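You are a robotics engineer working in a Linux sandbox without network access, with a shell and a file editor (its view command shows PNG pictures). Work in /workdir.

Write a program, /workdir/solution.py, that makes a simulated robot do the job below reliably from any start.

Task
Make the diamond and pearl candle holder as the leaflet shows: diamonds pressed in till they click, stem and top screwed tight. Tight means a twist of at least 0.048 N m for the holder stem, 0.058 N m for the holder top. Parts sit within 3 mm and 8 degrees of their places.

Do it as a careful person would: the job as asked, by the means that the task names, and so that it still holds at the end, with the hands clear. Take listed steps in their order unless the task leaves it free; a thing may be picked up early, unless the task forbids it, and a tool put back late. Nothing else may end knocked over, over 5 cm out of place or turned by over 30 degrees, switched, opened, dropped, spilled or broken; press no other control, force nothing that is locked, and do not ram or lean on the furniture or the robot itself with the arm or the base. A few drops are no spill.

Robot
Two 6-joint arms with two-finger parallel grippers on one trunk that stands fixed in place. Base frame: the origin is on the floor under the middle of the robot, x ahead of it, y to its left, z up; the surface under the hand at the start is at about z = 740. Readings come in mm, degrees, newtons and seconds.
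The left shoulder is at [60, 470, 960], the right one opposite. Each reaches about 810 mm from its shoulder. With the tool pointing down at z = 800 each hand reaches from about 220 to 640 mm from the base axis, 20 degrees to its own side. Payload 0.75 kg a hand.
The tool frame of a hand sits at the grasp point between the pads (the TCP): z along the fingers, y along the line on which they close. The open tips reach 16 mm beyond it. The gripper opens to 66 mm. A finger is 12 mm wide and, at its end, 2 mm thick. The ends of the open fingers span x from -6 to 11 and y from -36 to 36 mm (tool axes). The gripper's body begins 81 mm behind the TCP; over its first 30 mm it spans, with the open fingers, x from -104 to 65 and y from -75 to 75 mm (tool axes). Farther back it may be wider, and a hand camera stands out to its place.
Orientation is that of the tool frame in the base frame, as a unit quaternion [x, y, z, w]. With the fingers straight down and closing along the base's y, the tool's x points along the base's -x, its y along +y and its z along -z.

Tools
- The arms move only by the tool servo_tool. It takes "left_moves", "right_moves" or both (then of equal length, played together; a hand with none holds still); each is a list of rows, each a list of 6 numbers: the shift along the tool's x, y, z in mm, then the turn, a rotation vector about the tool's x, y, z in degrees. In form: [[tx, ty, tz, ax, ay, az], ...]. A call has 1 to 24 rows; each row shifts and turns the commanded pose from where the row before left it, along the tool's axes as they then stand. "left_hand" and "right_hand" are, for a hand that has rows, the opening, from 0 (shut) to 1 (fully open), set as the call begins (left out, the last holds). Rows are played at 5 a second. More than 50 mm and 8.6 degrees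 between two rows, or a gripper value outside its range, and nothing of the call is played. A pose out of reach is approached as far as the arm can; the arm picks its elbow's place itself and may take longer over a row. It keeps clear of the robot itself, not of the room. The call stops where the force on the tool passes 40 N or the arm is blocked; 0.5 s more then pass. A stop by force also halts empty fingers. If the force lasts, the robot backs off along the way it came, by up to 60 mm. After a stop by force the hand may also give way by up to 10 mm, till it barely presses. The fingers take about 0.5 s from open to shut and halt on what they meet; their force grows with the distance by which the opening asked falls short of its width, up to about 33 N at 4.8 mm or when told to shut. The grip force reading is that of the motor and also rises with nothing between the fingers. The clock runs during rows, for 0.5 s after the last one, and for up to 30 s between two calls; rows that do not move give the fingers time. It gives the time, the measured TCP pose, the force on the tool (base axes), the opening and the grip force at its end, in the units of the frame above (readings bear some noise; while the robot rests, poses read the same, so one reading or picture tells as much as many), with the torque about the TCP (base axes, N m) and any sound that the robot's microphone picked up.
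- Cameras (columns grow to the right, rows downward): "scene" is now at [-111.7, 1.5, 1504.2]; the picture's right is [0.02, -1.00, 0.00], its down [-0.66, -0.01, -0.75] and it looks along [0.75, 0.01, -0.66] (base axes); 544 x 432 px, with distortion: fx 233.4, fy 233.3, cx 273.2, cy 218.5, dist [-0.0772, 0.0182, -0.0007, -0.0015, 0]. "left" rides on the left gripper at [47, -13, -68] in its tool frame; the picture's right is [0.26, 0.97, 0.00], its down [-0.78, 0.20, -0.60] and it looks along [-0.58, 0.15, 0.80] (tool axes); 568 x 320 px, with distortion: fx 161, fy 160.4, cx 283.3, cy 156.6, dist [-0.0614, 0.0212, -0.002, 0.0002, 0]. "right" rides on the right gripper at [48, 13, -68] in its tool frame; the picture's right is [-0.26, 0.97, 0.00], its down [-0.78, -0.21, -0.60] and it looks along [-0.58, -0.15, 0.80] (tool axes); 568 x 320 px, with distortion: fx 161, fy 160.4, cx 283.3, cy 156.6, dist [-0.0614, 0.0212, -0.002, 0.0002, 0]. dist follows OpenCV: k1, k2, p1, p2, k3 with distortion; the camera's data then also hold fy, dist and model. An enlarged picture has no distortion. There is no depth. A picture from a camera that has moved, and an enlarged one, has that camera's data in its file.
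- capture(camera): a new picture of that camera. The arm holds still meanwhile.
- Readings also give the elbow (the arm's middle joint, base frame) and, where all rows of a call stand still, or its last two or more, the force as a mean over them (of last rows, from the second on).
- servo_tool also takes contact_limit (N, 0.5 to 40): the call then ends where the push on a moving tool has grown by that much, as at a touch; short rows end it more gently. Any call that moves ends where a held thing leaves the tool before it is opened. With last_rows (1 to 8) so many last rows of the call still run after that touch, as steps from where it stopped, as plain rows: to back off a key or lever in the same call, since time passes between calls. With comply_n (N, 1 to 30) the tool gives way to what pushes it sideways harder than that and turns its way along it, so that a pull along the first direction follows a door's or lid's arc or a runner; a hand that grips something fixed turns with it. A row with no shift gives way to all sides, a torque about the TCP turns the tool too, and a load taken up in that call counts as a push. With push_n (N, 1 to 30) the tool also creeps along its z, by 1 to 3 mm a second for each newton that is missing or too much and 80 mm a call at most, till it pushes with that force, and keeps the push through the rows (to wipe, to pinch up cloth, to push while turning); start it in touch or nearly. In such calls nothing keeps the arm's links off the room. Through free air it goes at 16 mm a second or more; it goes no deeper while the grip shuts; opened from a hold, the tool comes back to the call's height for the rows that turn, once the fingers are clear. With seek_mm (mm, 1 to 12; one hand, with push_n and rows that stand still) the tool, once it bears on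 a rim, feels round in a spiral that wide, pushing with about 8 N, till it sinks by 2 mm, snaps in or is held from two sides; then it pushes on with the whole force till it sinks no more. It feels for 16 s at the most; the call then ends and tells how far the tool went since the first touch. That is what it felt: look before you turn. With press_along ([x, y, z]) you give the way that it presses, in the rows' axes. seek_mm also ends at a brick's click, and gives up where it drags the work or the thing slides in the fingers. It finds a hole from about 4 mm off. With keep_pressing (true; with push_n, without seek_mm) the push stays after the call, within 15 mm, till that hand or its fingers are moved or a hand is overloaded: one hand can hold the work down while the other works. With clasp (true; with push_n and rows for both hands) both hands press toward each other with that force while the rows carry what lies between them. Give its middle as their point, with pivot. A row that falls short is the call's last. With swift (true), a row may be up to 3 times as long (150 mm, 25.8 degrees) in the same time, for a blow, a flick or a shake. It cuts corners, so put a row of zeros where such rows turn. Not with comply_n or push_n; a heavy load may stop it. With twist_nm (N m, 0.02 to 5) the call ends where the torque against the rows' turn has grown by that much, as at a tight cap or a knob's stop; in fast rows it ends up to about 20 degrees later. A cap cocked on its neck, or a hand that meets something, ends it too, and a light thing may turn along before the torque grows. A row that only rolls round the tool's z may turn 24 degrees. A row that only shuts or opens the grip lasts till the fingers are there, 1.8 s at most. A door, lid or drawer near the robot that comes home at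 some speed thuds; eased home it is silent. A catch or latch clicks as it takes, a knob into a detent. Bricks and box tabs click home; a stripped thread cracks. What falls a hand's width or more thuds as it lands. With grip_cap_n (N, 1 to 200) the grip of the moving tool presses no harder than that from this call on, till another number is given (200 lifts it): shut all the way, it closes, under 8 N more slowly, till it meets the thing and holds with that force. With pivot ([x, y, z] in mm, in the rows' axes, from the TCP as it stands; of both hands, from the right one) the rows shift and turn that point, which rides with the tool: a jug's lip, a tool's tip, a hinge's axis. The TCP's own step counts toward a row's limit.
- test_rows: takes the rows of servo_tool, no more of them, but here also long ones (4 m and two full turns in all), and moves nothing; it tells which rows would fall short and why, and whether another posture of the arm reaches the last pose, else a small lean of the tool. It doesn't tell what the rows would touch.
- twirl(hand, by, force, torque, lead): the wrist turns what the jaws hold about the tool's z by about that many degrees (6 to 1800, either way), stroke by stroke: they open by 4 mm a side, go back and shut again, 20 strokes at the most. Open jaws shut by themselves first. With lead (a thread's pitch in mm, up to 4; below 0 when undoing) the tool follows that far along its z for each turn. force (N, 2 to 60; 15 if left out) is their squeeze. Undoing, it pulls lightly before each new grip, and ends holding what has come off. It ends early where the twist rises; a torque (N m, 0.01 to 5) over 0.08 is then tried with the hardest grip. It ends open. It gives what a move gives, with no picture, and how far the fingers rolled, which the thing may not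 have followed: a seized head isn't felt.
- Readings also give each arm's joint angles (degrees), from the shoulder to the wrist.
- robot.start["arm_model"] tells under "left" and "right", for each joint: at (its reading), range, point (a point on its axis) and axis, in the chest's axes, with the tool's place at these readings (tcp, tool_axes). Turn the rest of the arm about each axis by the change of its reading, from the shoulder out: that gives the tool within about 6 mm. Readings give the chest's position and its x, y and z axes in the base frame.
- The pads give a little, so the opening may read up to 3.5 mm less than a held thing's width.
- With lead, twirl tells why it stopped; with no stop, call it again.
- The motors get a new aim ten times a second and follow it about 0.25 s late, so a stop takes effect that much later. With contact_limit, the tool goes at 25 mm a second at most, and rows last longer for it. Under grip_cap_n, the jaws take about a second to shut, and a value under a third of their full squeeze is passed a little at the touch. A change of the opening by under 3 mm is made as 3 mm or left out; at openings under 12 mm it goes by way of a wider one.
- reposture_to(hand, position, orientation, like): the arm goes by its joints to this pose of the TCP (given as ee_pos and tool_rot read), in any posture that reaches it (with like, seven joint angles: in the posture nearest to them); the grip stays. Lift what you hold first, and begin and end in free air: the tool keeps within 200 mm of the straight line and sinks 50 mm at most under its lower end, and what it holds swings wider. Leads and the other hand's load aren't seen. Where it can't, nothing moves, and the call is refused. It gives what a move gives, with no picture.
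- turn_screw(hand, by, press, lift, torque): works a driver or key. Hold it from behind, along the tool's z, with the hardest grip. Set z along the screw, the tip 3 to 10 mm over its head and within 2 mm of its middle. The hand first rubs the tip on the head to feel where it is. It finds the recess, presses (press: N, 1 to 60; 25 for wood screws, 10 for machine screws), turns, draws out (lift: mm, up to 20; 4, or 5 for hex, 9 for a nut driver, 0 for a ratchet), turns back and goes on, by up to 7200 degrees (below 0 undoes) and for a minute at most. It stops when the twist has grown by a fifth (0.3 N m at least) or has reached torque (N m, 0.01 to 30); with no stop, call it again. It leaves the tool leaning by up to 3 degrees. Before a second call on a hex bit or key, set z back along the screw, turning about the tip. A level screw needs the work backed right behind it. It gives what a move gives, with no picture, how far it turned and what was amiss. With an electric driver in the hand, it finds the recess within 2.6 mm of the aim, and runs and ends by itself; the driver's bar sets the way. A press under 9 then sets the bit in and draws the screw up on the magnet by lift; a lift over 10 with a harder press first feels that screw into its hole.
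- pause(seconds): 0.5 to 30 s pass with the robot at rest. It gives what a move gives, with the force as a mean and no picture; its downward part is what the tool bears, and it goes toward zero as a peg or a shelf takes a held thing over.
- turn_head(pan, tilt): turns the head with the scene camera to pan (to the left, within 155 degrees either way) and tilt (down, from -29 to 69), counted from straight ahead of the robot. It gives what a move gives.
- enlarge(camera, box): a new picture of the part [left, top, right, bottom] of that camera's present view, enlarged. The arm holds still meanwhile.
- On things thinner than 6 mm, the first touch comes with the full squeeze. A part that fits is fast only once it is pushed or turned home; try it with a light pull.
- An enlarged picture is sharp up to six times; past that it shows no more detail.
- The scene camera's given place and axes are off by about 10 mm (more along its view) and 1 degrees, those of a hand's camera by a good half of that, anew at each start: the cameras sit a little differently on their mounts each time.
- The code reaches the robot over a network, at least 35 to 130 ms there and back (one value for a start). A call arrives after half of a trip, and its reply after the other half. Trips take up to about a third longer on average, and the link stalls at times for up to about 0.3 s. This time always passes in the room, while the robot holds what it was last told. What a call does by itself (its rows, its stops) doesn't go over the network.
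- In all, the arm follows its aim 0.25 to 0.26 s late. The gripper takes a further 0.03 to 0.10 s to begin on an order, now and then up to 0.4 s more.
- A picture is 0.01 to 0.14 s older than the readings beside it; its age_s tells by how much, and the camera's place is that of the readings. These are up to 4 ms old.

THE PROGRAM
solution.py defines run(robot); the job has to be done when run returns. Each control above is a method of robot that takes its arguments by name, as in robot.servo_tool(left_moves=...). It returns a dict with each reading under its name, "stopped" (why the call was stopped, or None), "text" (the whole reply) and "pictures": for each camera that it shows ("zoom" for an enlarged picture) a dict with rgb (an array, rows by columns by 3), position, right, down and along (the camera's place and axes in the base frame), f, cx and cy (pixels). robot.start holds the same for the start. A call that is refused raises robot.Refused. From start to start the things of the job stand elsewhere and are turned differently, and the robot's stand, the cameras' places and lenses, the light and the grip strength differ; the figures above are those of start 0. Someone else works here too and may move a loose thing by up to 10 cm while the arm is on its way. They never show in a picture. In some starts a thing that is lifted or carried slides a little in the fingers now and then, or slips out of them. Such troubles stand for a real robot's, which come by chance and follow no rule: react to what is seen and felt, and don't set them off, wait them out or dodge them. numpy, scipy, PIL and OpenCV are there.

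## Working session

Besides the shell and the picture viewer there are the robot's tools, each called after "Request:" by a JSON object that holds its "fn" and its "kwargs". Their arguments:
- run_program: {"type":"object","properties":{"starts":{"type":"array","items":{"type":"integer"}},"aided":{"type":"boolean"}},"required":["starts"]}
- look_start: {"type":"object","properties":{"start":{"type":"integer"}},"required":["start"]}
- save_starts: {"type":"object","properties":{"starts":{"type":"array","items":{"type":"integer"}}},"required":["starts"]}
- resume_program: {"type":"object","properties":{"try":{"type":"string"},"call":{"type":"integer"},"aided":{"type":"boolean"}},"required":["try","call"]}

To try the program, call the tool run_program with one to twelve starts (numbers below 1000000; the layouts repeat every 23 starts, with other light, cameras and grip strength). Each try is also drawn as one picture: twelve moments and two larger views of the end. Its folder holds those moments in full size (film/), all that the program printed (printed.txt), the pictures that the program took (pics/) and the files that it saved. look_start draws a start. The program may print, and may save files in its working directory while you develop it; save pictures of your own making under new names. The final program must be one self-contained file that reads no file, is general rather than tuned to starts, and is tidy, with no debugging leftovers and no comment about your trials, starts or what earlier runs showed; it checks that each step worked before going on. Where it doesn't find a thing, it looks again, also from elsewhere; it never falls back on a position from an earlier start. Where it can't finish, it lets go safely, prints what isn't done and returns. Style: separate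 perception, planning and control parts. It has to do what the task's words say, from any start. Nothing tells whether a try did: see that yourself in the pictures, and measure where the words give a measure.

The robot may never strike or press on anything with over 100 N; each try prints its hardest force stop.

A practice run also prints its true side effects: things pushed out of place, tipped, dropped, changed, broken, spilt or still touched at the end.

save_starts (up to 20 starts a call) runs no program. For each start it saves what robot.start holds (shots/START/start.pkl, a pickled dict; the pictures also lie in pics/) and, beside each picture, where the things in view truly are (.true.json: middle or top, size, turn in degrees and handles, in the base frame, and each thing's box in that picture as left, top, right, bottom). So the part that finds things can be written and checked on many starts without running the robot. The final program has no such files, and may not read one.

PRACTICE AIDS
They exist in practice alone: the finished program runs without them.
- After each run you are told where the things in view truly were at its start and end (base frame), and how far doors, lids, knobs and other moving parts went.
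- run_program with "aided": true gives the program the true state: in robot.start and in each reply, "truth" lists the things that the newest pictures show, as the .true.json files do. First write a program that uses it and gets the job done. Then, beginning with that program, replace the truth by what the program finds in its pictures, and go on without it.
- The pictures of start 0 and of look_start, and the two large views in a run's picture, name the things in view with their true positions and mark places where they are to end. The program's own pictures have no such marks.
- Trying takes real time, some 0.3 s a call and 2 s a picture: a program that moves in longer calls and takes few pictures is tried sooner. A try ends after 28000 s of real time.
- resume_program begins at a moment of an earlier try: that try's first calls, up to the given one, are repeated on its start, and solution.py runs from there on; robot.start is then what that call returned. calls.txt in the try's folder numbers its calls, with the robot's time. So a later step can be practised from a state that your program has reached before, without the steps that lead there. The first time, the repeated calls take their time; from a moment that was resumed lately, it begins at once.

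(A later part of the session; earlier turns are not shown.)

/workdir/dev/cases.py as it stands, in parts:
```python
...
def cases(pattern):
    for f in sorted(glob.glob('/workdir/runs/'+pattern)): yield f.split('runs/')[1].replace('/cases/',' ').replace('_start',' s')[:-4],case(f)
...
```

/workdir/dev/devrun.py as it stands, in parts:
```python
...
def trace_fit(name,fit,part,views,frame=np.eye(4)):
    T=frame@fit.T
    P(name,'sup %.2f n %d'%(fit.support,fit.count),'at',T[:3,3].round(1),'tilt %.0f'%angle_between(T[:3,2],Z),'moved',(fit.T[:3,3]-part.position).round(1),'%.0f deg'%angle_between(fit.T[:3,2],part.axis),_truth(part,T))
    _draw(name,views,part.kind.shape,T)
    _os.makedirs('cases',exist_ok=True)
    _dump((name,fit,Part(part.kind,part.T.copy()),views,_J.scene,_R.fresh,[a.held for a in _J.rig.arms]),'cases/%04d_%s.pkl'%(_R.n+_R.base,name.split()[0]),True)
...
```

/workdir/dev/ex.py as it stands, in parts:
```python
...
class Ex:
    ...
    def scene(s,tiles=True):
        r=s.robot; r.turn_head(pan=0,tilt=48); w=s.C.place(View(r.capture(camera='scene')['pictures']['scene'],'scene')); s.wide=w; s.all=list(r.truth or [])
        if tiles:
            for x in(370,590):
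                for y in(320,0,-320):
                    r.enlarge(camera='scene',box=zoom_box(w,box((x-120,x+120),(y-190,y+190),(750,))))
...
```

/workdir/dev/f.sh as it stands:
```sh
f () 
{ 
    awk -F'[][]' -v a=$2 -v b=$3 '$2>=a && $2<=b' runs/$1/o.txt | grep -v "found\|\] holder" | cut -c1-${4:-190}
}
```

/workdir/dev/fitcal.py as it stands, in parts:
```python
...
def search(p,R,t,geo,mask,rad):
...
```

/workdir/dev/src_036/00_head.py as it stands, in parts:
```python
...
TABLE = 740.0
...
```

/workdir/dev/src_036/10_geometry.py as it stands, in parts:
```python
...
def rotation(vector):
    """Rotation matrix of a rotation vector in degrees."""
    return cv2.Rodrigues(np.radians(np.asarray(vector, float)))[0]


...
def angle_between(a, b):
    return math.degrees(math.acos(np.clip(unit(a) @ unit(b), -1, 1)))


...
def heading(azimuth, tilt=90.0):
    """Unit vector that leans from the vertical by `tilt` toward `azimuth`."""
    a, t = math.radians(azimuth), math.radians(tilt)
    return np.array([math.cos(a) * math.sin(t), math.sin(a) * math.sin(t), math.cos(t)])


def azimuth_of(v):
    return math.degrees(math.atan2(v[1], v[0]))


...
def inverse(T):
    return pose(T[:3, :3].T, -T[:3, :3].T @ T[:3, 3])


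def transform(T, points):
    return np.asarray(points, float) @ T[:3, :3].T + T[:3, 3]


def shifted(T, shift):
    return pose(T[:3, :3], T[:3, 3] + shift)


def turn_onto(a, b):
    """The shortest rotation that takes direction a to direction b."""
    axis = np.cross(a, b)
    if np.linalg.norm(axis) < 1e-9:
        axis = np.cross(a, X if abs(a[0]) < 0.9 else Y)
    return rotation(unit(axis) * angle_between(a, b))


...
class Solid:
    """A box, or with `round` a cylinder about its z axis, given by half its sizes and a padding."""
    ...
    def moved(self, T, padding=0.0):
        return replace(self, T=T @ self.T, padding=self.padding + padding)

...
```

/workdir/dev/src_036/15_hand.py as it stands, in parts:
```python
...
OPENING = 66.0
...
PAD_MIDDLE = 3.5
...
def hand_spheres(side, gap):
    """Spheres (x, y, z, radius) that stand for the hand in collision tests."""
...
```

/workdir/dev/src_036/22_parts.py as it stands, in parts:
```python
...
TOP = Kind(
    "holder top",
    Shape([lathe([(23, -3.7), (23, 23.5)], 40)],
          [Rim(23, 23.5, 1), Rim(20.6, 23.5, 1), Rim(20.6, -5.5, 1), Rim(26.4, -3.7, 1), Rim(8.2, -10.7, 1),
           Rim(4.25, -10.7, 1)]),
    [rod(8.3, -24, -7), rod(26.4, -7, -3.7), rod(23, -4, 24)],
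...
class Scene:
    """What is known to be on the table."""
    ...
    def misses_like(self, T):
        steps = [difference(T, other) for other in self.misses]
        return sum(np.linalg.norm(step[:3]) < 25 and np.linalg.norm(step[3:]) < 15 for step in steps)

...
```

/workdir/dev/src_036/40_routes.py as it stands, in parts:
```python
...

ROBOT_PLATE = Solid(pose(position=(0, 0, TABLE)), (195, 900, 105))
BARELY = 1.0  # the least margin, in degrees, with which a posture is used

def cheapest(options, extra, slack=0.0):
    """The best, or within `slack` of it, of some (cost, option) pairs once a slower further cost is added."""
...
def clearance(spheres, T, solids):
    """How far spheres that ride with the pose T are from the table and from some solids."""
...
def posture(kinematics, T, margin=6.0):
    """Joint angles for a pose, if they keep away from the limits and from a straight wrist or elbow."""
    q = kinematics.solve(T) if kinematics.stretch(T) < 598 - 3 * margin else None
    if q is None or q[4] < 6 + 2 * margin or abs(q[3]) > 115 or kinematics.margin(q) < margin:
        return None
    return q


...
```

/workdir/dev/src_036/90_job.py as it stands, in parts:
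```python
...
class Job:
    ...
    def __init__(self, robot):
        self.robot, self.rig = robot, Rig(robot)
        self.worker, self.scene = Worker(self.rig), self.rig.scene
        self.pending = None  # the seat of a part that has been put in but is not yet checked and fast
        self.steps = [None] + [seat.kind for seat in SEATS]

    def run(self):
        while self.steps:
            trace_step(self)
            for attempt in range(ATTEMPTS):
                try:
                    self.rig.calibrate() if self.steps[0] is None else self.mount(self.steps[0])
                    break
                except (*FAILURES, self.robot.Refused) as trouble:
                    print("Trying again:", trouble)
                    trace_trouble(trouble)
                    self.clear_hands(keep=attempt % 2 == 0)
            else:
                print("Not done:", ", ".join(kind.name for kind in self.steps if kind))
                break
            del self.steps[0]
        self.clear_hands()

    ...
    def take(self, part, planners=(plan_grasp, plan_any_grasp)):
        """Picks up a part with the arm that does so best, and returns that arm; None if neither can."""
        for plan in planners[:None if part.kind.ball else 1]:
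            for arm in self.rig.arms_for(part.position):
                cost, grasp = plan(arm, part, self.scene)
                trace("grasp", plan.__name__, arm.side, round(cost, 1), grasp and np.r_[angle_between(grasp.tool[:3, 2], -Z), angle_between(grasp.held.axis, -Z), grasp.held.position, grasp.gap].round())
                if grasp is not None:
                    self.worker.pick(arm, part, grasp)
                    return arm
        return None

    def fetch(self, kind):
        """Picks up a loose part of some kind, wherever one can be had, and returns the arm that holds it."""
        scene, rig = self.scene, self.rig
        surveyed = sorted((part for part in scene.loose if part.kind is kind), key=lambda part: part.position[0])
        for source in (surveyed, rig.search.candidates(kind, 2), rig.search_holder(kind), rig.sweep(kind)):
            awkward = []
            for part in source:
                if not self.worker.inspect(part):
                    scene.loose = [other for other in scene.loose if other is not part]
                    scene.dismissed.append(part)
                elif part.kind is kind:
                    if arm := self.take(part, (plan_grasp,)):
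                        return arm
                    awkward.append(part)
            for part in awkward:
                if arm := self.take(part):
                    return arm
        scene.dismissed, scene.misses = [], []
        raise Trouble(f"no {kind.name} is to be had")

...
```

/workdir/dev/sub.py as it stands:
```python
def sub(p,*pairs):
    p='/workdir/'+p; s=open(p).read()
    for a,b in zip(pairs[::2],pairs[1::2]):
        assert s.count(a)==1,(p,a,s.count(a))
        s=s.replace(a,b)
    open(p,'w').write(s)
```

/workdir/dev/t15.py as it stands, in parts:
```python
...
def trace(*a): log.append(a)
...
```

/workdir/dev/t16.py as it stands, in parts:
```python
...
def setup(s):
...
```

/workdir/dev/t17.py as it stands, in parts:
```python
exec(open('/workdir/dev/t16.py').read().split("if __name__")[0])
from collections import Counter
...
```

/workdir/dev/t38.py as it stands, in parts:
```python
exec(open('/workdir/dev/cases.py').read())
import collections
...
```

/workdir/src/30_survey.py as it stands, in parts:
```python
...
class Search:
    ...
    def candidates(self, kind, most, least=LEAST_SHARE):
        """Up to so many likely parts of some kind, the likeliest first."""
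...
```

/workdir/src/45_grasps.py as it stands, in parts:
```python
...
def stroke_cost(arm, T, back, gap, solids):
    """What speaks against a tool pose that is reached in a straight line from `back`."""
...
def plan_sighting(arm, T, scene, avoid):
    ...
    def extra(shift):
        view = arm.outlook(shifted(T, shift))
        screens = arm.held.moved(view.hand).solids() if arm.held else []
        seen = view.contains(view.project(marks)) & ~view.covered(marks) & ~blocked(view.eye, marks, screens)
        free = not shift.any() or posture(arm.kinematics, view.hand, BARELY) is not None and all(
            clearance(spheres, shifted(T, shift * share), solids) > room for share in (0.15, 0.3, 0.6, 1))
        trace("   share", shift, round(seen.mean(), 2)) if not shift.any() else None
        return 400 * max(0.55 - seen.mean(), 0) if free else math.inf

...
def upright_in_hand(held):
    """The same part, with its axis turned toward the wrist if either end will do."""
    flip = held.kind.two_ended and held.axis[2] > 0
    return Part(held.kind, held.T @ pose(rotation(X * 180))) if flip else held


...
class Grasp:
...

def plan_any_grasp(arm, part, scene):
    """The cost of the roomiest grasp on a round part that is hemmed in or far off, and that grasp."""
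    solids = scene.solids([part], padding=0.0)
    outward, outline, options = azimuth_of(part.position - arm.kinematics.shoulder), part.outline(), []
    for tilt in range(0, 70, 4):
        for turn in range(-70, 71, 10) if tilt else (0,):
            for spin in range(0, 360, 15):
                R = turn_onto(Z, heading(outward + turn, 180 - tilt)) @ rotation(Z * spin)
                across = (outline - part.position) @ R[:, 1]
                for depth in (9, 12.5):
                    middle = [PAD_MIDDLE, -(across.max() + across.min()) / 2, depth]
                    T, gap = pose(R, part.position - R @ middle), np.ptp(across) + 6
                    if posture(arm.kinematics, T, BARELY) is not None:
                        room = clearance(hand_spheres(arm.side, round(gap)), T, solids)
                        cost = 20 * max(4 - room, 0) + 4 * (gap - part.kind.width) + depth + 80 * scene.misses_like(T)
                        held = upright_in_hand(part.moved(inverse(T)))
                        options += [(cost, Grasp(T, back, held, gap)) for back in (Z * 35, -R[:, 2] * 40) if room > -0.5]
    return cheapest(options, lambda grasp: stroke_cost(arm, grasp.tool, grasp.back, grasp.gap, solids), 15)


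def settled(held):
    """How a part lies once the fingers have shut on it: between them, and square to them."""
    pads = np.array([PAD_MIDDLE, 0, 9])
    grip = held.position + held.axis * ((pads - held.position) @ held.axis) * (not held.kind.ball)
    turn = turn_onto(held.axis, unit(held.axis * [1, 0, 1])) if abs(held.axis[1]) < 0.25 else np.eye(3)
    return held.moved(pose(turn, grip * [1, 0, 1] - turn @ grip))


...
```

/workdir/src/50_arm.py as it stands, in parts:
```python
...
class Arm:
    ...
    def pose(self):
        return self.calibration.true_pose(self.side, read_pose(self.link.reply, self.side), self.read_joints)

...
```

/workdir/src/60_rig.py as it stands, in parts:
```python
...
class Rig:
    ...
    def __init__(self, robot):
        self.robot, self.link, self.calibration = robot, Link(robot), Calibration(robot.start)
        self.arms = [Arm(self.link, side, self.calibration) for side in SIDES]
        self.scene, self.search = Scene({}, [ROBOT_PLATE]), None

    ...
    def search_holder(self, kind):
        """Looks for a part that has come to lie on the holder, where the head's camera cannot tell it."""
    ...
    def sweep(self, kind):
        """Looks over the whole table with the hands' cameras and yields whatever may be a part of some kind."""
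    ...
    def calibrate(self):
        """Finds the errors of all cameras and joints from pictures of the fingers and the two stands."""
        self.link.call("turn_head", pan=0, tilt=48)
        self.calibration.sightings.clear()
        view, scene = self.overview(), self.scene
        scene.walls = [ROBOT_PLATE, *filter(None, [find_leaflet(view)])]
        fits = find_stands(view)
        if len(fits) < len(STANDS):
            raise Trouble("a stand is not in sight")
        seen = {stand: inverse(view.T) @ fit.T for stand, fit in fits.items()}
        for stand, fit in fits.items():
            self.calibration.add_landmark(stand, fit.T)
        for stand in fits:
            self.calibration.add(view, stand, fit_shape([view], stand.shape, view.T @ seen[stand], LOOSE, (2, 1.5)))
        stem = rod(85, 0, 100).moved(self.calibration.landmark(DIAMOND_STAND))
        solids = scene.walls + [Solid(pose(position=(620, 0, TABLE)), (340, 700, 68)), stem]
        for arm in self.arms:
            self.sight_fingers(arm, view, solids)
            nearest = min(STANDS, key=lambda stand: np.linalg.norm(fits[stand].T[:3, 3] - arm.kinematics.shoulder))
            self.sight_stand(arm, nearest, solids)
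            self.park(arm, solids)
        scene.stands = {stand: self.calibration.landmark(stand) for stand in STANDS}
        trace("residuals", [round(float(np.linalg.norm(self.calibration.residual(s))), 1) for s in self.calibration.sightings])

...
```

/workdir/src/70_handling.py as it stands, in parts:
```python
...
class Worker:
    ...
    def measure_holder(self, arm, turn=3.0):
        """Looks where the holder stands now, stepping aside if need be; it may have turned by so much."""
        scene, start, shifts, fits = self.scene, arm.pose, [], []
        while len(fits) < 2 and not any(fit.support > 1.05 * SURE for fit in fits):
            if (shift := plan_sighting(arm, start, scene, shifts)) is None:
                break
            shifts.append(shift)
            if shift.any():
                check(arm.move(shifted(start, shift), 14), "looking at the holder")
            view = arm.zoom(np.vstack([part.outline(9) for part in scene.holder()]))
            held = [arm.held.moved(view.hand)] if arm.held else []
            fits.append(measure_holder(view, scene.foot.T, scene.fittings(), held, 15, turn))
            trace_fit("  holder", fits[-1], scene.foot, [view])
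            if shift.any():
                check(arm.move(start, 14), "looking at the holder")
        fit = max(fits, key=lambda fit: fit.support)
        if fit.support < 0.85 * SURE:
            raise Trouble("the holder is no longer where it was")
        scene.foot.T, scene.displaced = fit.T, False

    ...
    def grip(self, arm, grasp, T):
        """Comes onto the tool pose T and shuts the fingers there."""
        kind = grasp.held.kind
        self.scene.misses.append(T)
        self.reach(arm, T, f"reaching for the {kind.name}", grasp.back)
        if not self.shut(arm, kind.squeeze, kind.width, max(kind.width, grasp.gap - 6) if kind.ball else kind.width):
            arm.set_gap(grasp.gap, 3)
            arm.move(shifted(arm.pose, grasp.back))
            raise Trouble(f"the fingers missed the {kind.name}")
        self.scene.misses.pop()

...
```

```bash
cd /workdir; cat > /tmp/e.py <<'EOF'
exec(open('dev/sub.py').read())
s=open('src/45_grasps.py').read()
a=s.index('def plan_any_grasp'); b=s.index('def settled')
s=s[:a]+'''def plan_any_grasp(arm, part, scene):
    """The cost of the roomiest grasp on a part that is hemmed in or far off, and that grasp."""
    kind, solids, options = part.kind, scene.solids([part], padding=0.0), []
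    outward, outline = azimuth_of(part.position - arm.kinematics.shoulder), part.outline() - part.position
    grips = {(height * (not kind.ball), depth) for height, _ in kind.grips for depth in (9, 12.5)}
    leans = [turn_onto(Z, heading(outward + turn, 180 - tilt))
             for tilt in range(0, 60, 4) for turn in (range(-70, 71, 10) if tilt else (0,))]
    for R in [lean @ rotation(Z * spin) for lean in leans for spin in range(0, 360, 15)]:
        across, oblique = outline @ R[:, 1], abs(part.axis @ R[:, 1]) * (not kind.ball)
        gap = np.ptp(across) + 6
        for height, depth in grips if gap <= OPENING and oblique < 0.25 else ():
            middle = [PAD_MIDDLE, height * part.axis @ R[:, 1] - (across.max() + across.min()) / 2, depth]
            T = pose(R, transform(part.T, Z * height) - R @ middle)
            if posture(arm.kinematics, T, BARELY) is not None:
                room = clearance(hand_spheres(arm.side, round(gap)), T, solids)
                cost = 20 * max(4 - room, 0) + 4 * (gap - kind.width) + depth + 80 * scene.misses_like(T)
                held, backs = upright_in_hand(part.moved(inverse(T))), np.array([Z, -R[:, 2]]) * (kind.radius + 20)
                options += [(cost, Grasp(T, back, held, gap)) for back in backs if room > -0.5]
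    return cheapest(options, lambda grasp: stroke_cost(arm, grasp.tool, grasp.back, grasp.gap, solids), 15)


'''+s[b:]
open('src/45_grasps.py','w').write(s)
sub('src/70_handling.py','max(kind.width, grasp.gap - 6) if kind.ball else kind.width):','max(kind.width, grasp.gap - 6)):')
sub('src/90_job.py','for plan in planners[:None if part.kind.ball else 1]:','for plan in planners:',
'''        for source in (surveyed, rig.search.candidates(kind, 2), rig.search_holder(kind), rig.sweep(kind)):
''','''        sources = [surveyed, rig.search.candidates(kind, 2), rig.search_holder(kind), rig.sweep(kind)]
        for source in sources[:4 if self.wants % 4 == 1 else 3]:
''','''        scene.dismissed, scene.misses = [], []
''','''        scene.dismissed, scene.misses, self.wants = [], [], self.wants + 1
''','''        self.steps = [None]''','''        self.wants = 0  # how often a part has been sought in vain in this step
        self.steps = [None]''','''            del self.steps[0]
''','''            self.steps, self.wants = self.steps[1:], 0
''')
sub('src/40_routes.py','''ROBOT_PLATE = Solid(pose(position=(0, 0, TABLE)), (195, 900, 105))
''','''# The robot's own base, and the room to either side of it, where walls may stand.
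BOUNDS = [Solid(pose(position=(0, 0, TABLE)), (195, 900, 105)),
          *[Solid(pose(position=(450, y, TABLE + 300)), (500, 100, 300)) for y in (-720, 720)]]
''')
sub('src/60_rig.py','Scene({}, [ROBOT_PLATE])','Scene({}, BOUNDS)','[ROBOT_PLATE, *filter(None','[*BOUNDS, *filter(None')
EOF
python3 /tmp/e.py; grep -n ROBOT_PLATE src/* dev/*.py; cat dev/t16.py; ls runs/036_start9/cases | grep -i inspect | tail -3
```

```text
dev/e10.py:15:        if q is not None and clearance(hand_spheres('right',28),T,[ROBOT_PLATE])>5 and (best is None or effort(q,R.joints)<best[0]): best=effort(q,R.joints),T,yaw
dev/e10.py:25:        k=np.argsort(transform(F,circle(31,0,6))[:,1])[-1-2*n]; S=lambda:transform(F,circle(31,18+6+10.5,6))[k]; G=x.grasps(L,S(),(0,),held[:3,3],30,[ROBOT_PLATE])
dev/e11.py:5:    G=x.grasps(L,c,(0,),np.array([3.5,0,9]),30,[ROBOT_PLATE,Solid(pose(position=ds[1]['centre']),(11,11,14),True)])
dev/e12.py:6:        G=x.grasps(L,c,(0,),np.array([4.2,0,15.7]),0,[ROBOT_PLATE])
dev/e12.py:14:    G=x.grasps(L,F[:3,3]+Z*17.5,(0,),held[:3,3],8,[ROBOT_PLATE]); x.goq(L,posture(L.kinematics,shifted(G,Z*40),600),None,x.solids+[Solid(pose(position=(450,100,740)),(200,200,120))]); F=x.foot_fit(L,F)
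dev/e16.py:20:            if q is not None and q2 is not None and clearance(hand_spheres('right',30),shifted(T,-Z*75),[ROBOT_PLATE])>5: best.append((effort(q,R.joints),T,yaw))
dev/e21.py:2:    r=Logged(robot); g=Rig(r); solids=[ROBOT_PLATE]; t0=_time.process_time()
dev/e22.py:27:        rig.go(arm,posture(arm.kinematics,shifted(T,Z*50+heading(rng.uniform(0,360))*20),1) if posture(arm.kinematics,shifted(T,Z*50+heading(0)*20),1) is not None and 0 else q,solids=[ROBOT_PLATE])
dev/e23.py:5:    rig.go(arm,posture(k,T),solids=[ROBOT_PLATE]); out=[]
dev/e24.py:5:    rig.go(arm,posture(k,pose(Rm,(335,0,830))),solids=[ROBOT_PLATE])
dev/e6.py:12:        sol=[ROBOT_PLATE,x.solids[2]]+[Solid(pose(position=t['centre']),(30,30,45),True) for t in x.all if 'top' in t['name'] or 'stem' in t['name'] or 'candle' in t['name']]+[Solid(pose(position=(520,0,740)),(120,600,35))]
dev/e7.py:15:        if q is not None and clearance(hand_spheres('right',28),T,[ROBOT_PLATE])>5 and (best is None or effort(q,R.joints)<best[0]): best=effort(q,R.joints),T,yaw
dev/e7.py:24:    S=max(transform(F,circle(31,18+6+10.5,6)),key=lambda p:p[1]); G=x.grasps(L,S,(0,),held[:3,3],30,[ROBOT_PLATE])
dev/ex.py:5:        s.solids=[ROBOT_PLATE,Solid(pose(position=(560,0,740)),(140,600,100)),Solid(pose(position=(760,0,740)),(100,600,400))]
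dev/ex.py:56:        out=[ROBOT_PLATE,Solid(pose(position=(770,0,740)),(100,600,400))]
dev/ex.py:108:        if q is not None and q2 is not None and clearance(hand_spheres(a.side,gap),shifted(T,-Z*down),[ROBOT_PLATE])>5: best.append((effort(q,a.joints),T,yaw))
# offline: plan_grasp for all parts of all layouts, from the truth
exec(open('/workdir/dev/lib.py').read())
KINDS={'holder foot':FOOT,'large white pearl':WHITE_PEARL,'large pink pearl':PINK_PEARL,'pearl band':BAND,'votive candle':CANDLE,'large diamond':DIAMOND,'holder stem':STEM,'holder top':TOP}
OFF={FOOT:-9,DIAMOND:3.6,CANDLE:-7.6}
def truth_part(t,az=None):
    k=KINDS[t['name']]; ax=heading(t['yaw'] if az is None else az,t['tilt'])
    T=axis_pose(np.array(t['centre'])+ax*OFF.get(k,0),ax)
    if k is FOOT: T=flat_pose(*t['centre'][:2],t['yaw'])
    return Part(k,T)
class Fake:
    def __init__(s,st): s.start=st
def setup(s):
    st=pickle.load(open(f'/workdir/shots/{s}/start.pkl','rb')); rig=Rig(Fake(st)); sc=rig.scene
    tr=json.load(open(glob.glob(f'/workdir/shots/{s}/pics/*scene.true.json')[0]))['things']
    for t in tr:
        if t['name']=='diamond stand': sc.stands[DIAMOND_STAND]=flat_pose(*t['centre'][:2],t['yaw']+90)
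        elif t['name']=='pearl stand': sc.stands[PEARL_STAND]=flat_pose(*t['centre'][:2],t['yaw']+90)
        elif t['name']=='holder foot': sc.foot=truth_part(t)
        elif t['name'] in KINDS: sc.loose.append(truth_part(t))
    return rig
if __name__=='__main__':
  for s in map(int,sys.argv[1:]):
    rig=setup(s); sc=rig.scene; out=[]
    def plan(p):
        t0=time.time(); r=[]
        for a in rig.arms_for(p.position):
            c,g=plan_grasp(a,p,sc); r.append((c,g,a))
            if g: break
        c,g,a=r[-1]
        if g is None:
            for a in rig.arms_for(p.position):
                c,g=plan_any_grasp(a,p,sc); out.append("ANY")
                if g: break
        out.append('%s%s t%.0f:%s'%(p.kind.name.split()[-1][:2],a.side[0].upper(),angle_between(p.axis,Z),'NONE %s'%p.position if g is None else '%.0f/%.0f/%.0f'%(c,angle_between(g.tool[:3,2],-Z),angle_between(g.held.axis,-Z)))+('(%.0fs)'%(time.time()-t0) if time.time()-t0>3 else ''))
    a=rig.arms_for(sc.foot.position)[0]; t0=time.time(); pl=plan_slide(a,sc); c,g=plan_tow(a,pl,sc); out.append("tow %s %.0f %s room %.0f (%.1fs)"%(pl[-1,:2],c,g and round(angle_between(g.tool[:3,2],-Z)),sc.room(pl+Z*5,[sc.foot]).min()-50,time.time()-t0)); sc.foot=Part(FOOT,flat_pose(335,0,s*7))
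    for seat in SEATS:
        p=min((p for p in sc.loose if p.kind is seat.kind),key=lambda p:p.position[0]); plan(p); sc.loose.remove(p); sc.mounted.append(seat)
    print(s,' | '.join(out),flush=True)
3153_inspect.pkl
3157_inspect.pkl
3171_inspect.pkl
```

```bash
cd /workdir; sed -i 's/sc.mounted.append(seat)/sc.mounted[seat]=0.0/' dev/t16.py; cat > /tmp/s.py <<'EOF'
__name__='x'
exec(open('/workdir/dev/cases.py').read())
exec(open('/workdir/dev/t16.py').read().replace("exec(open('/workdir/dev/lib.py').read())",""))
rig=setup(9)
for n,c in cases('036_start9/cases/*_inspect.pkl'):
    name,fit,part,views,scene,truth,helds=c
    if part.kind is TOP and fit.support>.5: break
print(n,fit.T,[ (p.kind.name,p.position) for p in scene.loose],scene.walls[-1].T[:3,3],scene.walls[-1].half)
part=[p for p in scene.loose if p.kind is TOP][0]; part.T=fit.T
for sh in (0,-8,-16):
  part.T=shifted(fit.T,X*sh)
  for a in rig.arms:
    t=time.time(); c,g=plan_any_grasp(a,part,scene); print(sh,a.side,c,g and (angle_between(g.tool[:3,2],-Z),g.held.position,g.held.axis,g.gap,g.back),time.time()-t)
EOF
python3 /tmp/s.py
```

```text
036 s9 0675_inspect [[  0.79  -0.04  -0.61 678.01]
 [ -0.2    0.93  -0.31  57.45]
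 [  0.58   0.36   0.73 763.22]
 [  0.     0.     0.     1.  ]] [('candle', array([ 577.83, -250.26,  771.52])), ('pearl band', array([ 484.69, -238.78,  758.32])), ('holder top', array([678.01,  52.44, 762.92]))] [855.96 106.35 890.  ] (100, np.float64(240.3726360038198), 150)
0 left 100.47813120191034 (52.0, array([-6.16,  0.63, 22.5 ]), array([ 0.69,  0.12, -0.71]), np.float64(58.25815765408443), array([ 0.  ,  0.  , 53.24])) 0.6068012714385986
0 right inf None 0.21235394477844238
-8 left 92.39921820442979 (52.0, array([-7.41, -0.22, 21.26]), array([ 0.78, -0.04, -0.63]), np.float64(58.673771169503325), array([ 0.  ,  0.  , 53.24])) 1.0311577320098877
-8 right inf None 0.2077031135559082
-16 left 87.49466880578227 (52.0, array([-7.44, -0.25, 17.72]), array([ 0.78, -0.05, -0.62]), np.float64(58.63924256116985), array([ 0.  ,  0.  , 53.24])) 1.364729404449463
-16 right inf None 0.2115640640258789
```

```bash
cd /workdir; grep -h -A60 "SWEEP" runs/036_start4/o.txt | grep "swept\|SWEEP" | cut -c1-120; grep -h "swept" runs/036_start7/o.txt | cut -c1-120; grep "found diamond" runs/036_start4/o.txt | sed -n 13,70p | awk '{printf "%s ",$4}'
```

```text
[72] SWEEP
[74] swept [509.35 115.56 765.24] err [-5.7 -2.6  0.6] truetilt 0
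[76] swept [629.5   24.63 750.93] err [-6.2 -2.2  2.5] truetilt 90
[81] swept [629.67  22.09 750.61] err [-6.1 -4.6 -0.9] truetilt 90
[86] swept [628.34  24.35 750.42] err [-7.4 -4.1  0.3] truetilt 90
[88] swept [508.97 167.74 765.21] err [-6.2 -2.3  0.6] truetilt 0
[90] swept [509.22 167.69 764.89] err [-5.9 -2.5  0.3] truetilt 0
[95] swept [ 773.19 -239.53  751.04] err [ 137.2 -266.3    3.1] truetilt 90
[98] swept [510.21 167.5  764.91] err [-4.7 -2.5  0.3] truetilt 0
[118] swept [555.46 327.82 750.78] err [-5.1 -3.3  2.3] truetilt 90
[148] swept [556.33 329.31 750.62] err [-4.3 -1.9 -0.9] truetilt 90
[75] swept [469.91 119.32 771.36] err [ 5.  -0.4  7.2] truetilt 0
[79] swept [548.88  46.24 750.81] err [ 4.1  2.  -0.7] truetilt 90
[84] swept [539.14  44.62 750.81] err [-0.7 -2.4 -0.9] truetilt 90
[86] swept [ 514.02 -257.38  761.69] err [ -29.2 -304.2    8.1] truetilt 90
[89] swept [519.47 173.07 765.1 ] err [4.4 3.2 0.5] truetilt 0
[91] swept [414.77 153.58 749.83] err [4.8 4.4 0.4] truetilt 180
[110] swept [607.91 183.05 765.6 ] err [89.4 13.1  5.3] truetilt 0
[115] swept [ 634.15 -298.68  763.01] err [  94.3 -345.7   14.8] truetilt 90
[118] swept [446.9  305.42 750.53] err [ 6.7 -3.5  0.5] truetilt 90
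[128] swept [446.04 307.22 750.37] err [ 8.9 -2.3  0.4] truetilt 90
0.45 0.23 0.04 0.21 0.24 0.07 0.13 0.14 0.06 0.07 0.14 0.25 0.16 0.12 0.09 0.05 0.14 0.05 0.08 0.1 0.15 0.09 0.11 0.06 0.19 0.11 0.11 0.07 0.16 0.03 0.1 0.15 0.1 0.04 0.03 0.07 0.04 0.09 0.09 0.12 0.04 0.11 0.06 0.09 0.28 0.27 0.22 0.21 0.19 0.17 0.26 0.23 0.21 0.19 0.16 0.23 0.21 0.18 
```

```bash
cd /workdir; . dev/f.sh; n=$(grep -h "TROUBLE reaching" runs/036_start6/o.txt | head -1 | sed 's/\[\([0-9]*\)\].*/\1/'); f 036_start6 $((n-22)) $((n+12)); echo; n=$(grep -h "TROUBLE the diamond" runs/036_start5/o.txt | head -1 | sed 's/\[\([0-9]*\)\].*/\1/'); f 036_start5 $((n-35)) $((n+35)) 150
```

```text
[681]   stroke 310 0.47 [338.5  -3.2 868.7] F [3.4, 3.9, 11.1] Mz 0.0 gap 44.2  foot [340.0, -1.0, 749.0] yaw 44 t0 stem [340.0, -1.0, 794.0] yaw -173 t0 top [340.0, -1.0, 855.0] yaw -26 t0
[687]   holder sup 0.53 n 1041 at [337.9  -3.  737.1] tilt 0 moved [-0.2  0.1 -0.1] 0 deg err [-2.1 -2.  -2.9] truetilt 0 yawerr -2
[689]   reach reaching for the holder top [ 1.4  -0.37  0.74] None
[690]   shut 44.2
[693]   stroke 106 0.11 [338.1  -4.9 871.4] F [-6.7, -11.7, -4.8] Mz -0.02 gap 44.2 stopped in row 15 (right hand): the torque grew by the amoun foot [340.0, -2.0, 749.0] yaw 45 t0 stem [340
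[698]   holder sup 0.37 n 1023 at [338.4  -4.9 740.7] tilt 0 moved [0.1 0.2 3.5] 0 deg err [-1.6 -2.9  0.7] truetilt 0 yawerr -2
[699]   reach reaching for the holder top [-0.12 -0.75 -4.05] None
[702] TROUBLE reaching for the holder top: something is in the way 

 [381.03   8.99 740.51]
[339]   over miss [ 0.  -0.4  0.6] F [-4.4, 4.6, 3.6] gap 20.6 
[340]   in miss [ 0.9 -2.8  2.6] F [-3.3, 6.1, 12.8] gap 20.6 
[348]   over miss [-0.6 -0.   0.1] F [-4.6, 6.0, 3.1] gap 20.6 
[349]   in miss [ 0.6 -2.1  2.7] F [-6.6, 8.6, 13.1] gap 20.6 
[357]   over miss [-0.7 -0.8  0.1] F [4.3, -0.8, 5.7] gap 20.6 
[358]   in miss [-0.4 -0.8  2.5] F [-1.7, 5.6, 15.3] gap 20.6 
[366]   over miss [-1.6  0.9  0. ] F [-5.5, 6.5, 6.2] gap 20.6 
[367]   in miss [ 0.7 -2.4  2.6] F [-6.7, 9.3, 13.5] gap 20.6 
[371]   over miss [-0.3 -0.7  0.4] F [-2.5, 3.3, 3.4] gap 20.6 
[372]   in miss [ 0.4 -2.8  2.6] F [-5.9, 9.4, 14.1] gap 20.6 
[374] TROUBLE the diamond does not go into its place 
[388]   held sup 0.78 n 155 at [286.3 -23.7 791.4] tilt 21 moved [-0.   0.1  0.2] 1 deg err [1.1 0.4 2. ] truetilt 21
[390]   holder sup 0.42 n 620 at [352.3   7.5 740.6] tilt 0 moved [-1.  -1.1  0.6] 0 deg err [0.3 1.5 0.6] truetilt 0 yawerr 1
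[393]   over miss [-0.2  0.5 -1.1] F [1.4, -1.1, 2.0] gap 19.7 
[394]   in miss [-0.1  0.5 -6.4] F [-0.5, 0.0, 4.1] gap 19.7 
[395]   press 15 [1.3, -0.1, 18.4] [ 0.43 -0.62 -1.4 ] snap
[395]   down miss [ 0.3 -0.  -1.1] F [1.3, -0.1, 18.4] gap 19.7 
[398] === STEP 7 holder stem t 609 cpu 88 wall 587
```

```bash
cd /workdir; python3 - <<'EOF'
exec(open('dev/sub.py').read())
sub('src/45_grasps.py','''        trace("   share", shift, round(seen.mean(), 2)) if not shift.any() else None
''','')
sub('src/70_handling.py','''            trace_fit("  holder", fits[-1], scene.foot, [view])''','''            trace_fit("  holder" + (f" aside {shift}" if shift.any() else ""), fits[-1], scene.foot, [view])''')
EOF
dev/build.sh; cp -r src dev/src_037
```

```text
(no output)
```

Request:
{"fn": "run_program", "kwargs": {"starts": [12,13,14,15,16,17,18,19], "aided": true}}

```text
start 12: the program ran to its end; ended at 1500 s after 824 calls; force stops 0; side effects: none; picture: runs/037_start12/film.png
truly, at the start (base frame, mm): holder foot middle [534.0, 18.0, 749.0], turned -158.0 degrees; large white pearl middle [632.0, -184.0, 762.0], turned -9.0 degrees; large pink pearl middle [612.0, -328.0, 750.0], turned -150.0 degrees; large white pearl middle [531.0, -251.0, 762.0], turned -112.0 degrees; pearl band middle [551.0, -358.0, 747.0], turned -95.0 degrees; votive candle middle [451.0, -340.0, 758.0], turned 6.0 degrees; large diamond middle [519.0, 352.0, 750.0], turned 168.0 degrees; large diamond middle [499.0, 118.0, 750.0], turned -153.0 degrees; large diamond middle [341.0, 136.0, 750.0], turned 103.0 degrees; large diamond middle [604.0, 340.0, 749.0], turned -13.0 degrees; large diamond middle [515.0, 220.0, 761.0], turned -90.0 degrees; large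 diamond middle [551.0, 119.0, 750.0], turned 61.0 degrees; holder stem middle [575.0, 220.0, 793.0], turned -90.0 degrees; holder top middle [577.0, -105.0, 776.0], turned -21.0 degrees; diamond stand middle [520.0, 220.0, 747.0], turned -90.0 degrees; pearl stand middle [534.0, -186.0, 750.0], turned -88.0 degrees
truly, at the end (base frame, mm): holder foot middle [349.0, 5.0, 749.0], turned -164.0 degrees; large white pearl middle [348.0, 4.0, 820.0], turned 33.0 degrees; large pink pearl middle [348.0, 5.0, 799.0], turned -113.0 degrees; large white pearl middle [349.0, 5.0, 778.0], turned -143.0 degrees; pearl band middle [349.0, 5.0, 857.0], turned -88.0 degrees; votive candle middle [348.0, 4.0, 877.0], turned -161.0 degrees; large diamond middle [319.0, -4.0, 763.0], turned -179.0 degrees; large diamond middle [341.0, -25.0, 763.0], turned 169.0 degrees; large diamond middle [371.0, -17.0, 763.0], turned 76.0 degrees; large diamond middle [326.0, 26.0, 763.0], turned -176.0 degrees; large diamond middle [379.0, 13.0, 763.0], turned 156.0 degrees; large diamond middle [356.0, 35.0, 763.0], turned 166.0 degrees; holder stem middle [349.0, 5.0, 794.0], turned -125.0 degrees; holder top middle [349.0, 5.0, 854.0], turned -107.0 degrees; diamond stand middle [520.0, 220.0, 747.0], turned -90.0 degrees; pearl stand middle [534.0, -186.0, 750.0], turned -88.0 degrees

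start 13: the program ran to its end; ended at 1563 s after 881 calls; force stops 0; side effects: none; picture: runs/037_start13/film.png
truly, at the start (base frame, mm): holder foot middle [460.0, -12.0, 749.0], turned 84.0 degrees; large white pearl middle [516.0, -180.0, 762.0], turned 163.0 degrees; large pink pearl middle [606.0, -201.0, 762.0], turned 18.0 degrees; large white pearl middle [469.0, -316.0, 751.0], turned -171.0 degrees; pearl band middle [604.0, -303.0, 758.0], turned 58.0 degrees; votive candle middle [521.0, -331.0, 767.0], turned 78.0 degrees; large diamond middle [521.0, 358.0, 750.0], turned 30.0 degrees; large diamond middle [409.0, 133.0, 750.0], turned 18.0 degrees; large diamond middle [392.0, 181.0, 749.0], turned 100.0 degrees; large diamond middle [588.0, 359.0, 750.0], turned -79.0 degrees; large diamond middle [316.0, 179.0, 750.0], turned 155.0 degrees; large diamond middle [590.0, -55.0, 750.0], turned -41.0 degrees; holder stem middle [575.0, 220.0, 793.0], turned -90.0 degrees; holder top middle [523.0, -118.0, 776.0], turned -166.0 degrees; diamond stand middle [520.0, 220.0, 747.0], turned -90.0 degrees
truly, at the end (base frame, mm): holder foot middle [344.0, -19.0, 749.0], turned 76.0 degrees; large white pearl middle [344.0, -18.0, 820.0], turned -166.0 degrees; large pink pearl middle [344.0, -19.0, 799.0], turned 104.0 degrees; large white pearl middle [344.0, -19.0, 778.0], turned -175.0 degrees; pearl band middle [344.0, -19.0, 857.0], turned 79.0 degrees; votive candle middle [343.0, -20.0, 878.0], turned 80.0 degrees; large diamond middle [314.0, -27.0, 763.0], turned 115.0 degrees; large diamond middle [373.0, -10.0, 763.0], turned 80.0 degrees; large diamond middle [366.0, -40.0, 763.0], turned -23.0 degrees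; large diamond middle [351.0, 11.0, 763.0], turned -173.0 degrees; large diamond middle [336.0, -49.0, 763.0], turned 157.0 degrees; large diamond middle [321.0, 3.0, 763.0], turned -64.0 degrees; holder stem middle [344.0, -19.0, 794.0], turned -148.0 degrees; holder top middle [344.0, -19.0, 854.0], turned -97.0 degrees; diamond stand middle [520.0, 220.0, 747.0], turned -90.0 degrees; pearl stand middle [535.0, -200.0, 750.0], turned -90.0 degrees
Trying again: the holder stem does not go into its place

start 14: the program ran to its end; ended at 1801 s after 949 calls; force stops 0; side effects: none; picture: runs/037_start14/film.png
truly, at the start (base frame, mm): holder foot middle [446.0, 65.0, 749.0], turned -57.0 degrees; large white pearl middle [500.0, -124.0, 762.0], turned -152.0 degrees; large pink pearl middle [442.0, -293.0, 750.0], turned -128.0 degrees; large white pearl middle [466.0, -242.0, 762.0], turned 5.0 degrees; pearl band middle [551.0, -215.0, 759.0], turned 94.0 degrees; votive candle middle [539.0, -282.0, 767.0], turned 8.0 degrees; large diamond middle [492.0, 360.0, 754.0], turned 91.0 degrees; large diamond middle [465.0, 270.0, 761.0], turned -90.0 degrees; large diamond middle [465.0, 218.0, 761.0], turned -90.0 degrees; large diamond middle [633.0, 296.0, 750.0], turned -171.0 degrees; large diamond middle [632.0, 158.0, 750.0], turned 173.0 degrees; large diamond middle [528.0, 175.0, 750.0], turned -85.0 degrees; holder stem middle [575.0, 270.0, 793.0], turned -90.0 degrees; holder top middle [577.0, -19.0, 764.0], turned 103.0 degrees; diamond stand middle [520.0, 270.0, 747.0], turned -90.0 degrees; pearl stand middle [525.0, -147.0, 750.0], turned -90.0 degrees
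truly, at the end (base frame, mm): holder foot middle [342.0, -3.0, 749.0], turned -78.0 degrees; large white pearl middle [342.0, -4.0, 820.0], turned -154.0 degrees; large pink pearl middle [342.0, -3.0, 799.0], turned -176.0 degrees; large white pearl middle [341.0, -3.0, 778.0], turned -100.0 degrees; pearl band middle [342.0, -4.0, 857.0], turned 129.0 degrees; votive candle middle [342.0, -3.0, 878.0], turned 32.0 degrees; large diamond middle [365.0, 17.0, 763.0], turned 74.0 degrees; large diamond middle [348.0, -34.0, 763.0], turned 167.0 degrees; large diamond middle [371.0, -13.0, 763.0], turned 136.0 degrees; large diamond middle [335.0, 27.0, 763.0], turned -161.0 degrees; large diamond middle [312.0, 6.0, 763.0], turned 51.0 degrees; large diamond middle [318.0, -24.0, 763.0], turned 157.0 degrees; holder stem middle [342.0, -3.0, 794.0], turned -76.0 degrees; holder top middle [342.0, -3.0, 854.0], turned 86.0 degrees; diamond stand middle [520.0, 270.0, 747.0], turned -90.0 degrees
Trying again: no diamond is to be had

start 15: the program ran to its end; ended at 1507 s after 832 calls; force stops 0; side effects: none; picture: runs/037_start15/film.png
truly, at the start (base frame, mm): holder foot middle [524.0, -23.0, 749.0], turned -93.0 degrees; large white pearl middle [454.0, -201.0, 762.0], turned -151.0 degrees; large pink pearl middle [465.0, -250.0, 762.0], turned -90.0 degrees; large white pearl middle [455.0, -363.0, 750.0], turned -174.0 degrees; pearl band middle [523.0, -334.0, 759.0], turned 167.0 degrees; votive candle middle [604.0, -381.0, 767.0], turned -134.0 degrees; large diamond middle [432.0, 309.0, 750.0], turned -34.0 degrees; large diamond middle [465.0, 170.0, 761.0], turned -90.0 degrees; large diamond middle [460.0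, 27.0, 750.0], turned 91.0 degrees; large diamond middle [509.0, 266.0, 754.0], turned 100.0 degrees; large diamond middle [515.0, 170.0, 761.0], turned -90.0 degrees; large diamond middle [575.0, 64.0, 750.0], turned 170.0 degrees; holder stem middle [575.0, 170.0, 793.0], turned -90.0 degrees; holder top middle [559.0, -134.0, 764.0], turned -30.0 degrees; diamond stand middle [520.0, 170.0, 747.0], turned -90.0 degrees; pearl stand middle [535.0, -250.0, 750.0], turned -90.0 degrees
truly, at the end (base frame, mm): holder foot middle [343.0, -7.0, 749.0], turned -86.0 degrees; large white pearl middle [344.0, -7.0, 778.0], turned -172.0 degrees; large pink pearl middle [343.0, -7.0, 799.0], turned -103.0 degrees; large white pearl middle [343.0, -7.0, 820.0], turned -175.0 degrees; pearl band middle [343.0, -7.0, 857.0], turned 152.0 degrees; votive candle middle [342.0, -5.0, 878.0], turned -168.0 degrees; large diamond middle [345.0, -38.0, 763.0], turned 66.0 degrees; large diamond middle [317.0, -24.0, 763.0], turned -162.0 degrees; large diamond middle [371.0, -21.0, 763.0], turned 137.0 degrees; large diamond middle [369.0, 10.0, 763.0], turned 33.0 degrees; large diamond middle [315.0, 7.0, 763.0], turned -166.0 degrees; large diamond middle [341.0, 24.0, 763.0], turned -165.0 degrees; holder stem middle [343.0, -7.0, 794.0], turned -119.0 degrees; holder top middle [343.0, -7.0, 854.0], turned 20.0 degrees; pearl stand middle [535.0, -250.0, 750.0], turned -90.0 degrees; diamond stand middle [519.0, 170.0, 747.0], turned -90.0 degrees

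start 16: the program ran to its end; ended at 1648 s after 891 calls; force stops 0; side effects: none; picture: runs/037_start16/film.png
truly, at the start (base frame, mm): holder foot middle [568.0, -83.0, 749.0], turned 57.0 degrees; large white pearl middle [538.0, -212.0, 762.0], turned -141.0 degrees; large pink pearl middle [482.0, -447.0, 750.0], turned -85.0 degrees; large white pearl middle [559.0, -311.0, 762.0], turned -125.0 degrees; pearl band middle [488.0, -378.0, 756.0], turned -161.0 degrees; votive candle middle [611.0, -452.0, 767.0], turned -165.0 degrees; large diamond middle [460.0, 131.0, 754.0], turned -162.0 degrees; large diamond middle [515.0, 120.0, 761.0], turned -90.0 degrees; large diamond middle [426.0, 86.0, 750.0], turned 63.0 degrees; large diamond middle [580.0, 290.0, 750.0], turned -21.0 degrees; large diamond middle [687.0, 126.0, 750.0], turned -77.0 degrees; large diamond middle [565.0, 68.0, 761.0], turned -90.0 degrees; holder stem middle [625.0, 120.0, 793.0], turned -90.0 degrees; holder top middle [615.0, -212.0, 776.0], turned -68.0 degrees; diamond stand middle [570.0, 120.0, 747.0], turned -90.0 degrees; pearl stand middle [584.0, -298.0, 750.0], turned -93.0 degrees
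truly, at the end (base frame, mm): holder foot middle [350.0, -16.0, 749.0], turned 60.0 degrees; large white pearl middle [350.0, -15.0, 778.0], turned -135.0 degrees; large pink pearl middle [350.0, -15.0, 799.0], turned -33.0 degrees; large white pearl middle [349.0, -16.0, 820.0], turned -88.0 degrees; pearl band middle [350.0, -16.0, 857.0], turned 61.0 degrees; votive candle middle [350.0, -16.0, 878.0], turned 45.0 degrees; large diamond middle [381.0, -16.0, 763.0], turned -34.0 degrees; large diamond middle [334.0, -43.0, 763.0], turned -114.0 degrees; large diamond middle [365.0, -43.0, 763.0], turned 82.0 degrees; large diamond middle [319.0, -16.0, 763.0], turned 68.0 degrees; large diamond middle [334.0, 11.0, 763.0], turned -109.0 degrees; large diamond middle [365.0, 11.0, 763.0], turned -161.0 degrees; holder stem middle [350.0, -16.0, 794.0], turned -140.0 degrees; holder top middle [350.0, -16.0, 854.0], turned 16.0 degrees; pearl stand middle [584.0, -298.0, 750.0], turned -93.0 degrees
Trying again: no diamond is to be had

start 17: the program ran to its end; ended at 3571 s after 1654 calls; force stops 0; side effects: none; picture: runs/037_start17/film.png
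truly, at the start (base frame, mm): holder foot middle [447.0, -23.0, 749.0], turned -99.0 degrees; large white pearl middle [599.0, -181.0, 762.0], turned -72.0 degrees; large pink pearl middle [457.0, -186.0, 762.0], turned -64.0 degrees; large white pearl middle [541.0, -193.0, 762.0], turned 92.0 degrees; pearl band middle [533.0, -270.0, 759.0], turned -24.0 degrees; votive candle middle [468.0, -355.0, 758.0], turned -3.0 degrees; large diamond middle [436.0, 327.0, 750.0], turned -2.0 degrees; large diamond middle [434.0, 222.0, 754.0], turned -164.0 degrees; large diamond middle [482.0, 156.0, 761.0], turned -85.0 degrees; large diamond middle [604.0, 340.0, 750.0], turned 143.0 degrees; large diamond middle [527.0, 212.0, 761.0], turned -85.0 degrees; large diamond middle [593.0, 56.0, 750.0], turned -156.0 degrees; holder stem middle [587.0, 217.0, 793.0], turned -85.0 degrees; holder top middle [586.0, -112.0, 776.0], turned 94.0 degrees; diamond stand middle [532.0, 213.0, 747.0], turned -85.0 degrees; pearl stand middle [535.0, -200.0, 750.0], turned -90.0 degrees
truly, at the end (base frame, mm): holder foot middle [345.0, 4.0, 749.0], turned -127.0 degrees; large white pearl middle [599.0, -181.0, 762.0], turned -72.0 degrees; large pink pearl middle [457.0, -186.0, 762.0], turned -64.0 degrees; large white pearl middle [541.0, -193.0, 762.0], turned 92.0 degrees; pearl band middle [533.0, -270.0, 759.0], turned -24.0 degrees; votive candle middle [468.0, -355.0, 758.0], turned -3.0 degrees; large diamond middle [357.0, -25.0, 763.0], turned 78.0 degrees; large diamond middle [326.0, -21.0, 763.0], turned 175.0 degrees; large diamond middle [376.0, 0.0, 763.0], turned 141.0 degrees; large diamond middle [333.0, 32.0, 763.0], turned 23.0 degrees; large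 diamond middle [364.0, 28.0, 763.0], turned -132.0 degrees; large diamond middle [314.0, 8.0, 763.0], turned 62.0 degrees; holder stem middle [586.0, 161.0, 761.0], turned 30.0 degrees; holder top middle [586.0, -112.0, 776.0], turned 94.0 degrees; diamond stand middle [532.0, 213.0, 747.0], turned -85.0 degrees; pearl stand middle [535.0, -200.0, 750.0], turned -90.0 degrees
Trying again: the holder is no longer where it was
Trying again: no diamond is to be had
Trying again: no holder stem is to be had
Trying again: no holder stem is to be had
Trying again: no holder stem is to be had
Trying again: no holder stem is to be had
Trying again: no holder stem is to be had
Trying again: no holder stem is to be had
Trying again: no holder stem is to be had
Trying again: no holder stem is to be had
Trying again: no holder stem is to be had
Trying again: no holder stem is to be had
Trying again: no holder stem is to be had
Trying again: no holder stem is to be had
Not done: holder stem, white pearl, pink pearl, white pearl, holder top, pearl band, candle

start 18: the program ran to its end; ended at 1398 s after 805 calls; force stops 0; side effects: none; picture: runs/037_start18/film.png
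truly, at the start (base frame, mm): holder foot middle [468.0, 21.0, 749.0], turned -87.0 degrees; large white pearl middle [662.0, -199.0, 751.0], turned -58.0 degrees; large pink pearl middle [471.0, -191.0, 762.0], turned -92.0 degrees; large white pearl middle [521.0, -324.0, 751.0], turned -9.0 degrees; pearl band middle [449.0, -322.0, 747.0], turned -125.0 degrees; votive candle middle [523.0, -230.0, 779.0], turned -132.0 degrees; large diamond middle [441.0, 339.0, 749.0], turned -4.0 degrees; large diamond middle [465.0, 220.0, 761.0], turned -90.0 degrees; large diamond middle [465.0, 168.0, 761.0], turned -90.0 degrees; large diamond middle [451.0, 361.0, 750.0], turned -55.0 degrees; large diamond middle [624.0, 289.0, 749.0], turned 5.0 degrees; large diamond middle [575.0, 130.0, 750.0], turned -54.0 degrees; holder stem middle [575.0, 220.0, 793.0], turned -90.0 degrees; holder top middle [547.0, -144.0, 776.0], turned 180.0 degrees; diamond stand middle [520.0, 220.0, 747.0], turned -90.0 degrees; pearl stand middle [541.0, -193.0, 750.0], turned -92.0 degrees
truly, at the end (base frame, mm): holder foot middle [343.0, 2.0, 749.0], turned -98.0 degrees; large white pearl middle [343.0, 1.0, 820.0], turned -105.0 degrees; large pink pearl middle [343.0, 1.0, 799.0], turned -102.0 degrees; large white pearl middle [343.0, 2.0, 778.0], turned -64.0 degrees; pearl band middle [343.0, 1.0, 857.0], turned -142.0 degrees; votive candle middle [344.0, 2.0, 878.0], turned -123.0 degrees; large diamond middle [367.0, -17.0, 763.0], turned -156.0 degrees; large diamond middle [314.0, -10.0, 763.0], turned 172.0 degrees; large diamond middle [372.0, 14.0, 763.0], turned -125.0 degrees; large diamond middle [339.0, -29.0, 763.0], turned -180.0 degrees; large diamond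 middle [319.0, 21.0, 763.0], turned 8.0 degrees; large diamond middle [347.0, 33.0, 763.0], turned 97.0 degrees; holder stem middle [343.0, 2.0, 794.0], turned -121.0 degrees; holder top middle [343.0, 2.0, 854.0], turned -158.0 degrees; diamond stand middle [520.0, 221.0, 747.0], turned -90.0 degrees; pearl stand middle [540.0, -193.0, 750.0], turned -92.0 degrees

start 19: the program ran to its end; ended at 1455 s after 787 calls; force stops 0; side effects: none; picture: runs/037_start19/film.png
truly, at the start (base frame, mm): holder foot middle [473.0, -43.0, 749.0], turned -48.0 degrees; large white pearl middle [478.0, -167.0, 762.0], turned 174.0 degrees; large pink pearl middle [523.0, -326.0, 762.0], turned -154.0 degrees; large white pearl middle [460.0, -386.0, 750.0], turned 6.0 degrees; pearl band middle [451.0, -243.0, 759.0], turned 102.0 degrees; votive candle middle [552.0, -254.0, 779.0], turned -1.0 degrees; large diamond middle [579.0, 297.0, 750.0], turned 148.0 degrees; large diamond middle [427.0, 155.0, 754.0], turned -141.0 degrees; large diamond middle [593.0, 40.0, 750.0], turned 69.0 degrees; large diamond middle [439.0, 317.0, 750.0], turned -44.0 degrees; large diamond middle [515.0, 170.0, 761.0], turned -90.0 degrees; large diamond middle [574.0, -6.0, 750.0], turned -95.0 degrees; holder stem middle [575.0, 170.0, 793.0], turned -90.0 degrees; holder top middle [593.0, -195.0, 776.0], turned -90.0 degrees; diamond stand middle [520.0, 170.0, 747.0], turned -90.0 degrees; pearl stand middle [535.0, -250.0, 750.0], turned -90.0 degrees
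truly, at the end (base frame, mm): holder foot middle [336.0, -3.0, 749.0], turned -32.0 degrees; large white pearl middle [335.0, -3.0, 820.0], turned -121.0 degrees; large pink pearl middle [336.0, -3.0, 799.0], turned 123.0 degrees; large white pearl middle [336.0, -3.0, 778.0], turned -93.0 degrees; pearl band middle [335.0, -3.0, 857.0], turned -113.0 degrees; votive candle middle [336.0, -3.0, 878.0], turned 126.0 degrees; large diamond middle [309.0, -17.0, 763.0], turned 93.0 degrees; large diamond middle [335.0, -34.0, 763.0], turned 131.0 degrees; large diamond middle [309.0, 14.0, 763.0], turned -175.0 degrees; large diamond middle [362.0, -19.0, 763.0], turned 67.0 degrees; large diamond middle [363.0, 12.0, 763.0], turned -176.0 degrees; large diamond middle [337.0, 28.0, 763.0], turned -173.0 degrees; holder stem middle [336.0, -3.0, 794.0], turned -134.0 degrees; holder top middle [336.0, -3.0, 854.0], turned -22.0 degrees; pearl stand middle [535.0, -250.0, 750.0], turned -90.0 degrees
```

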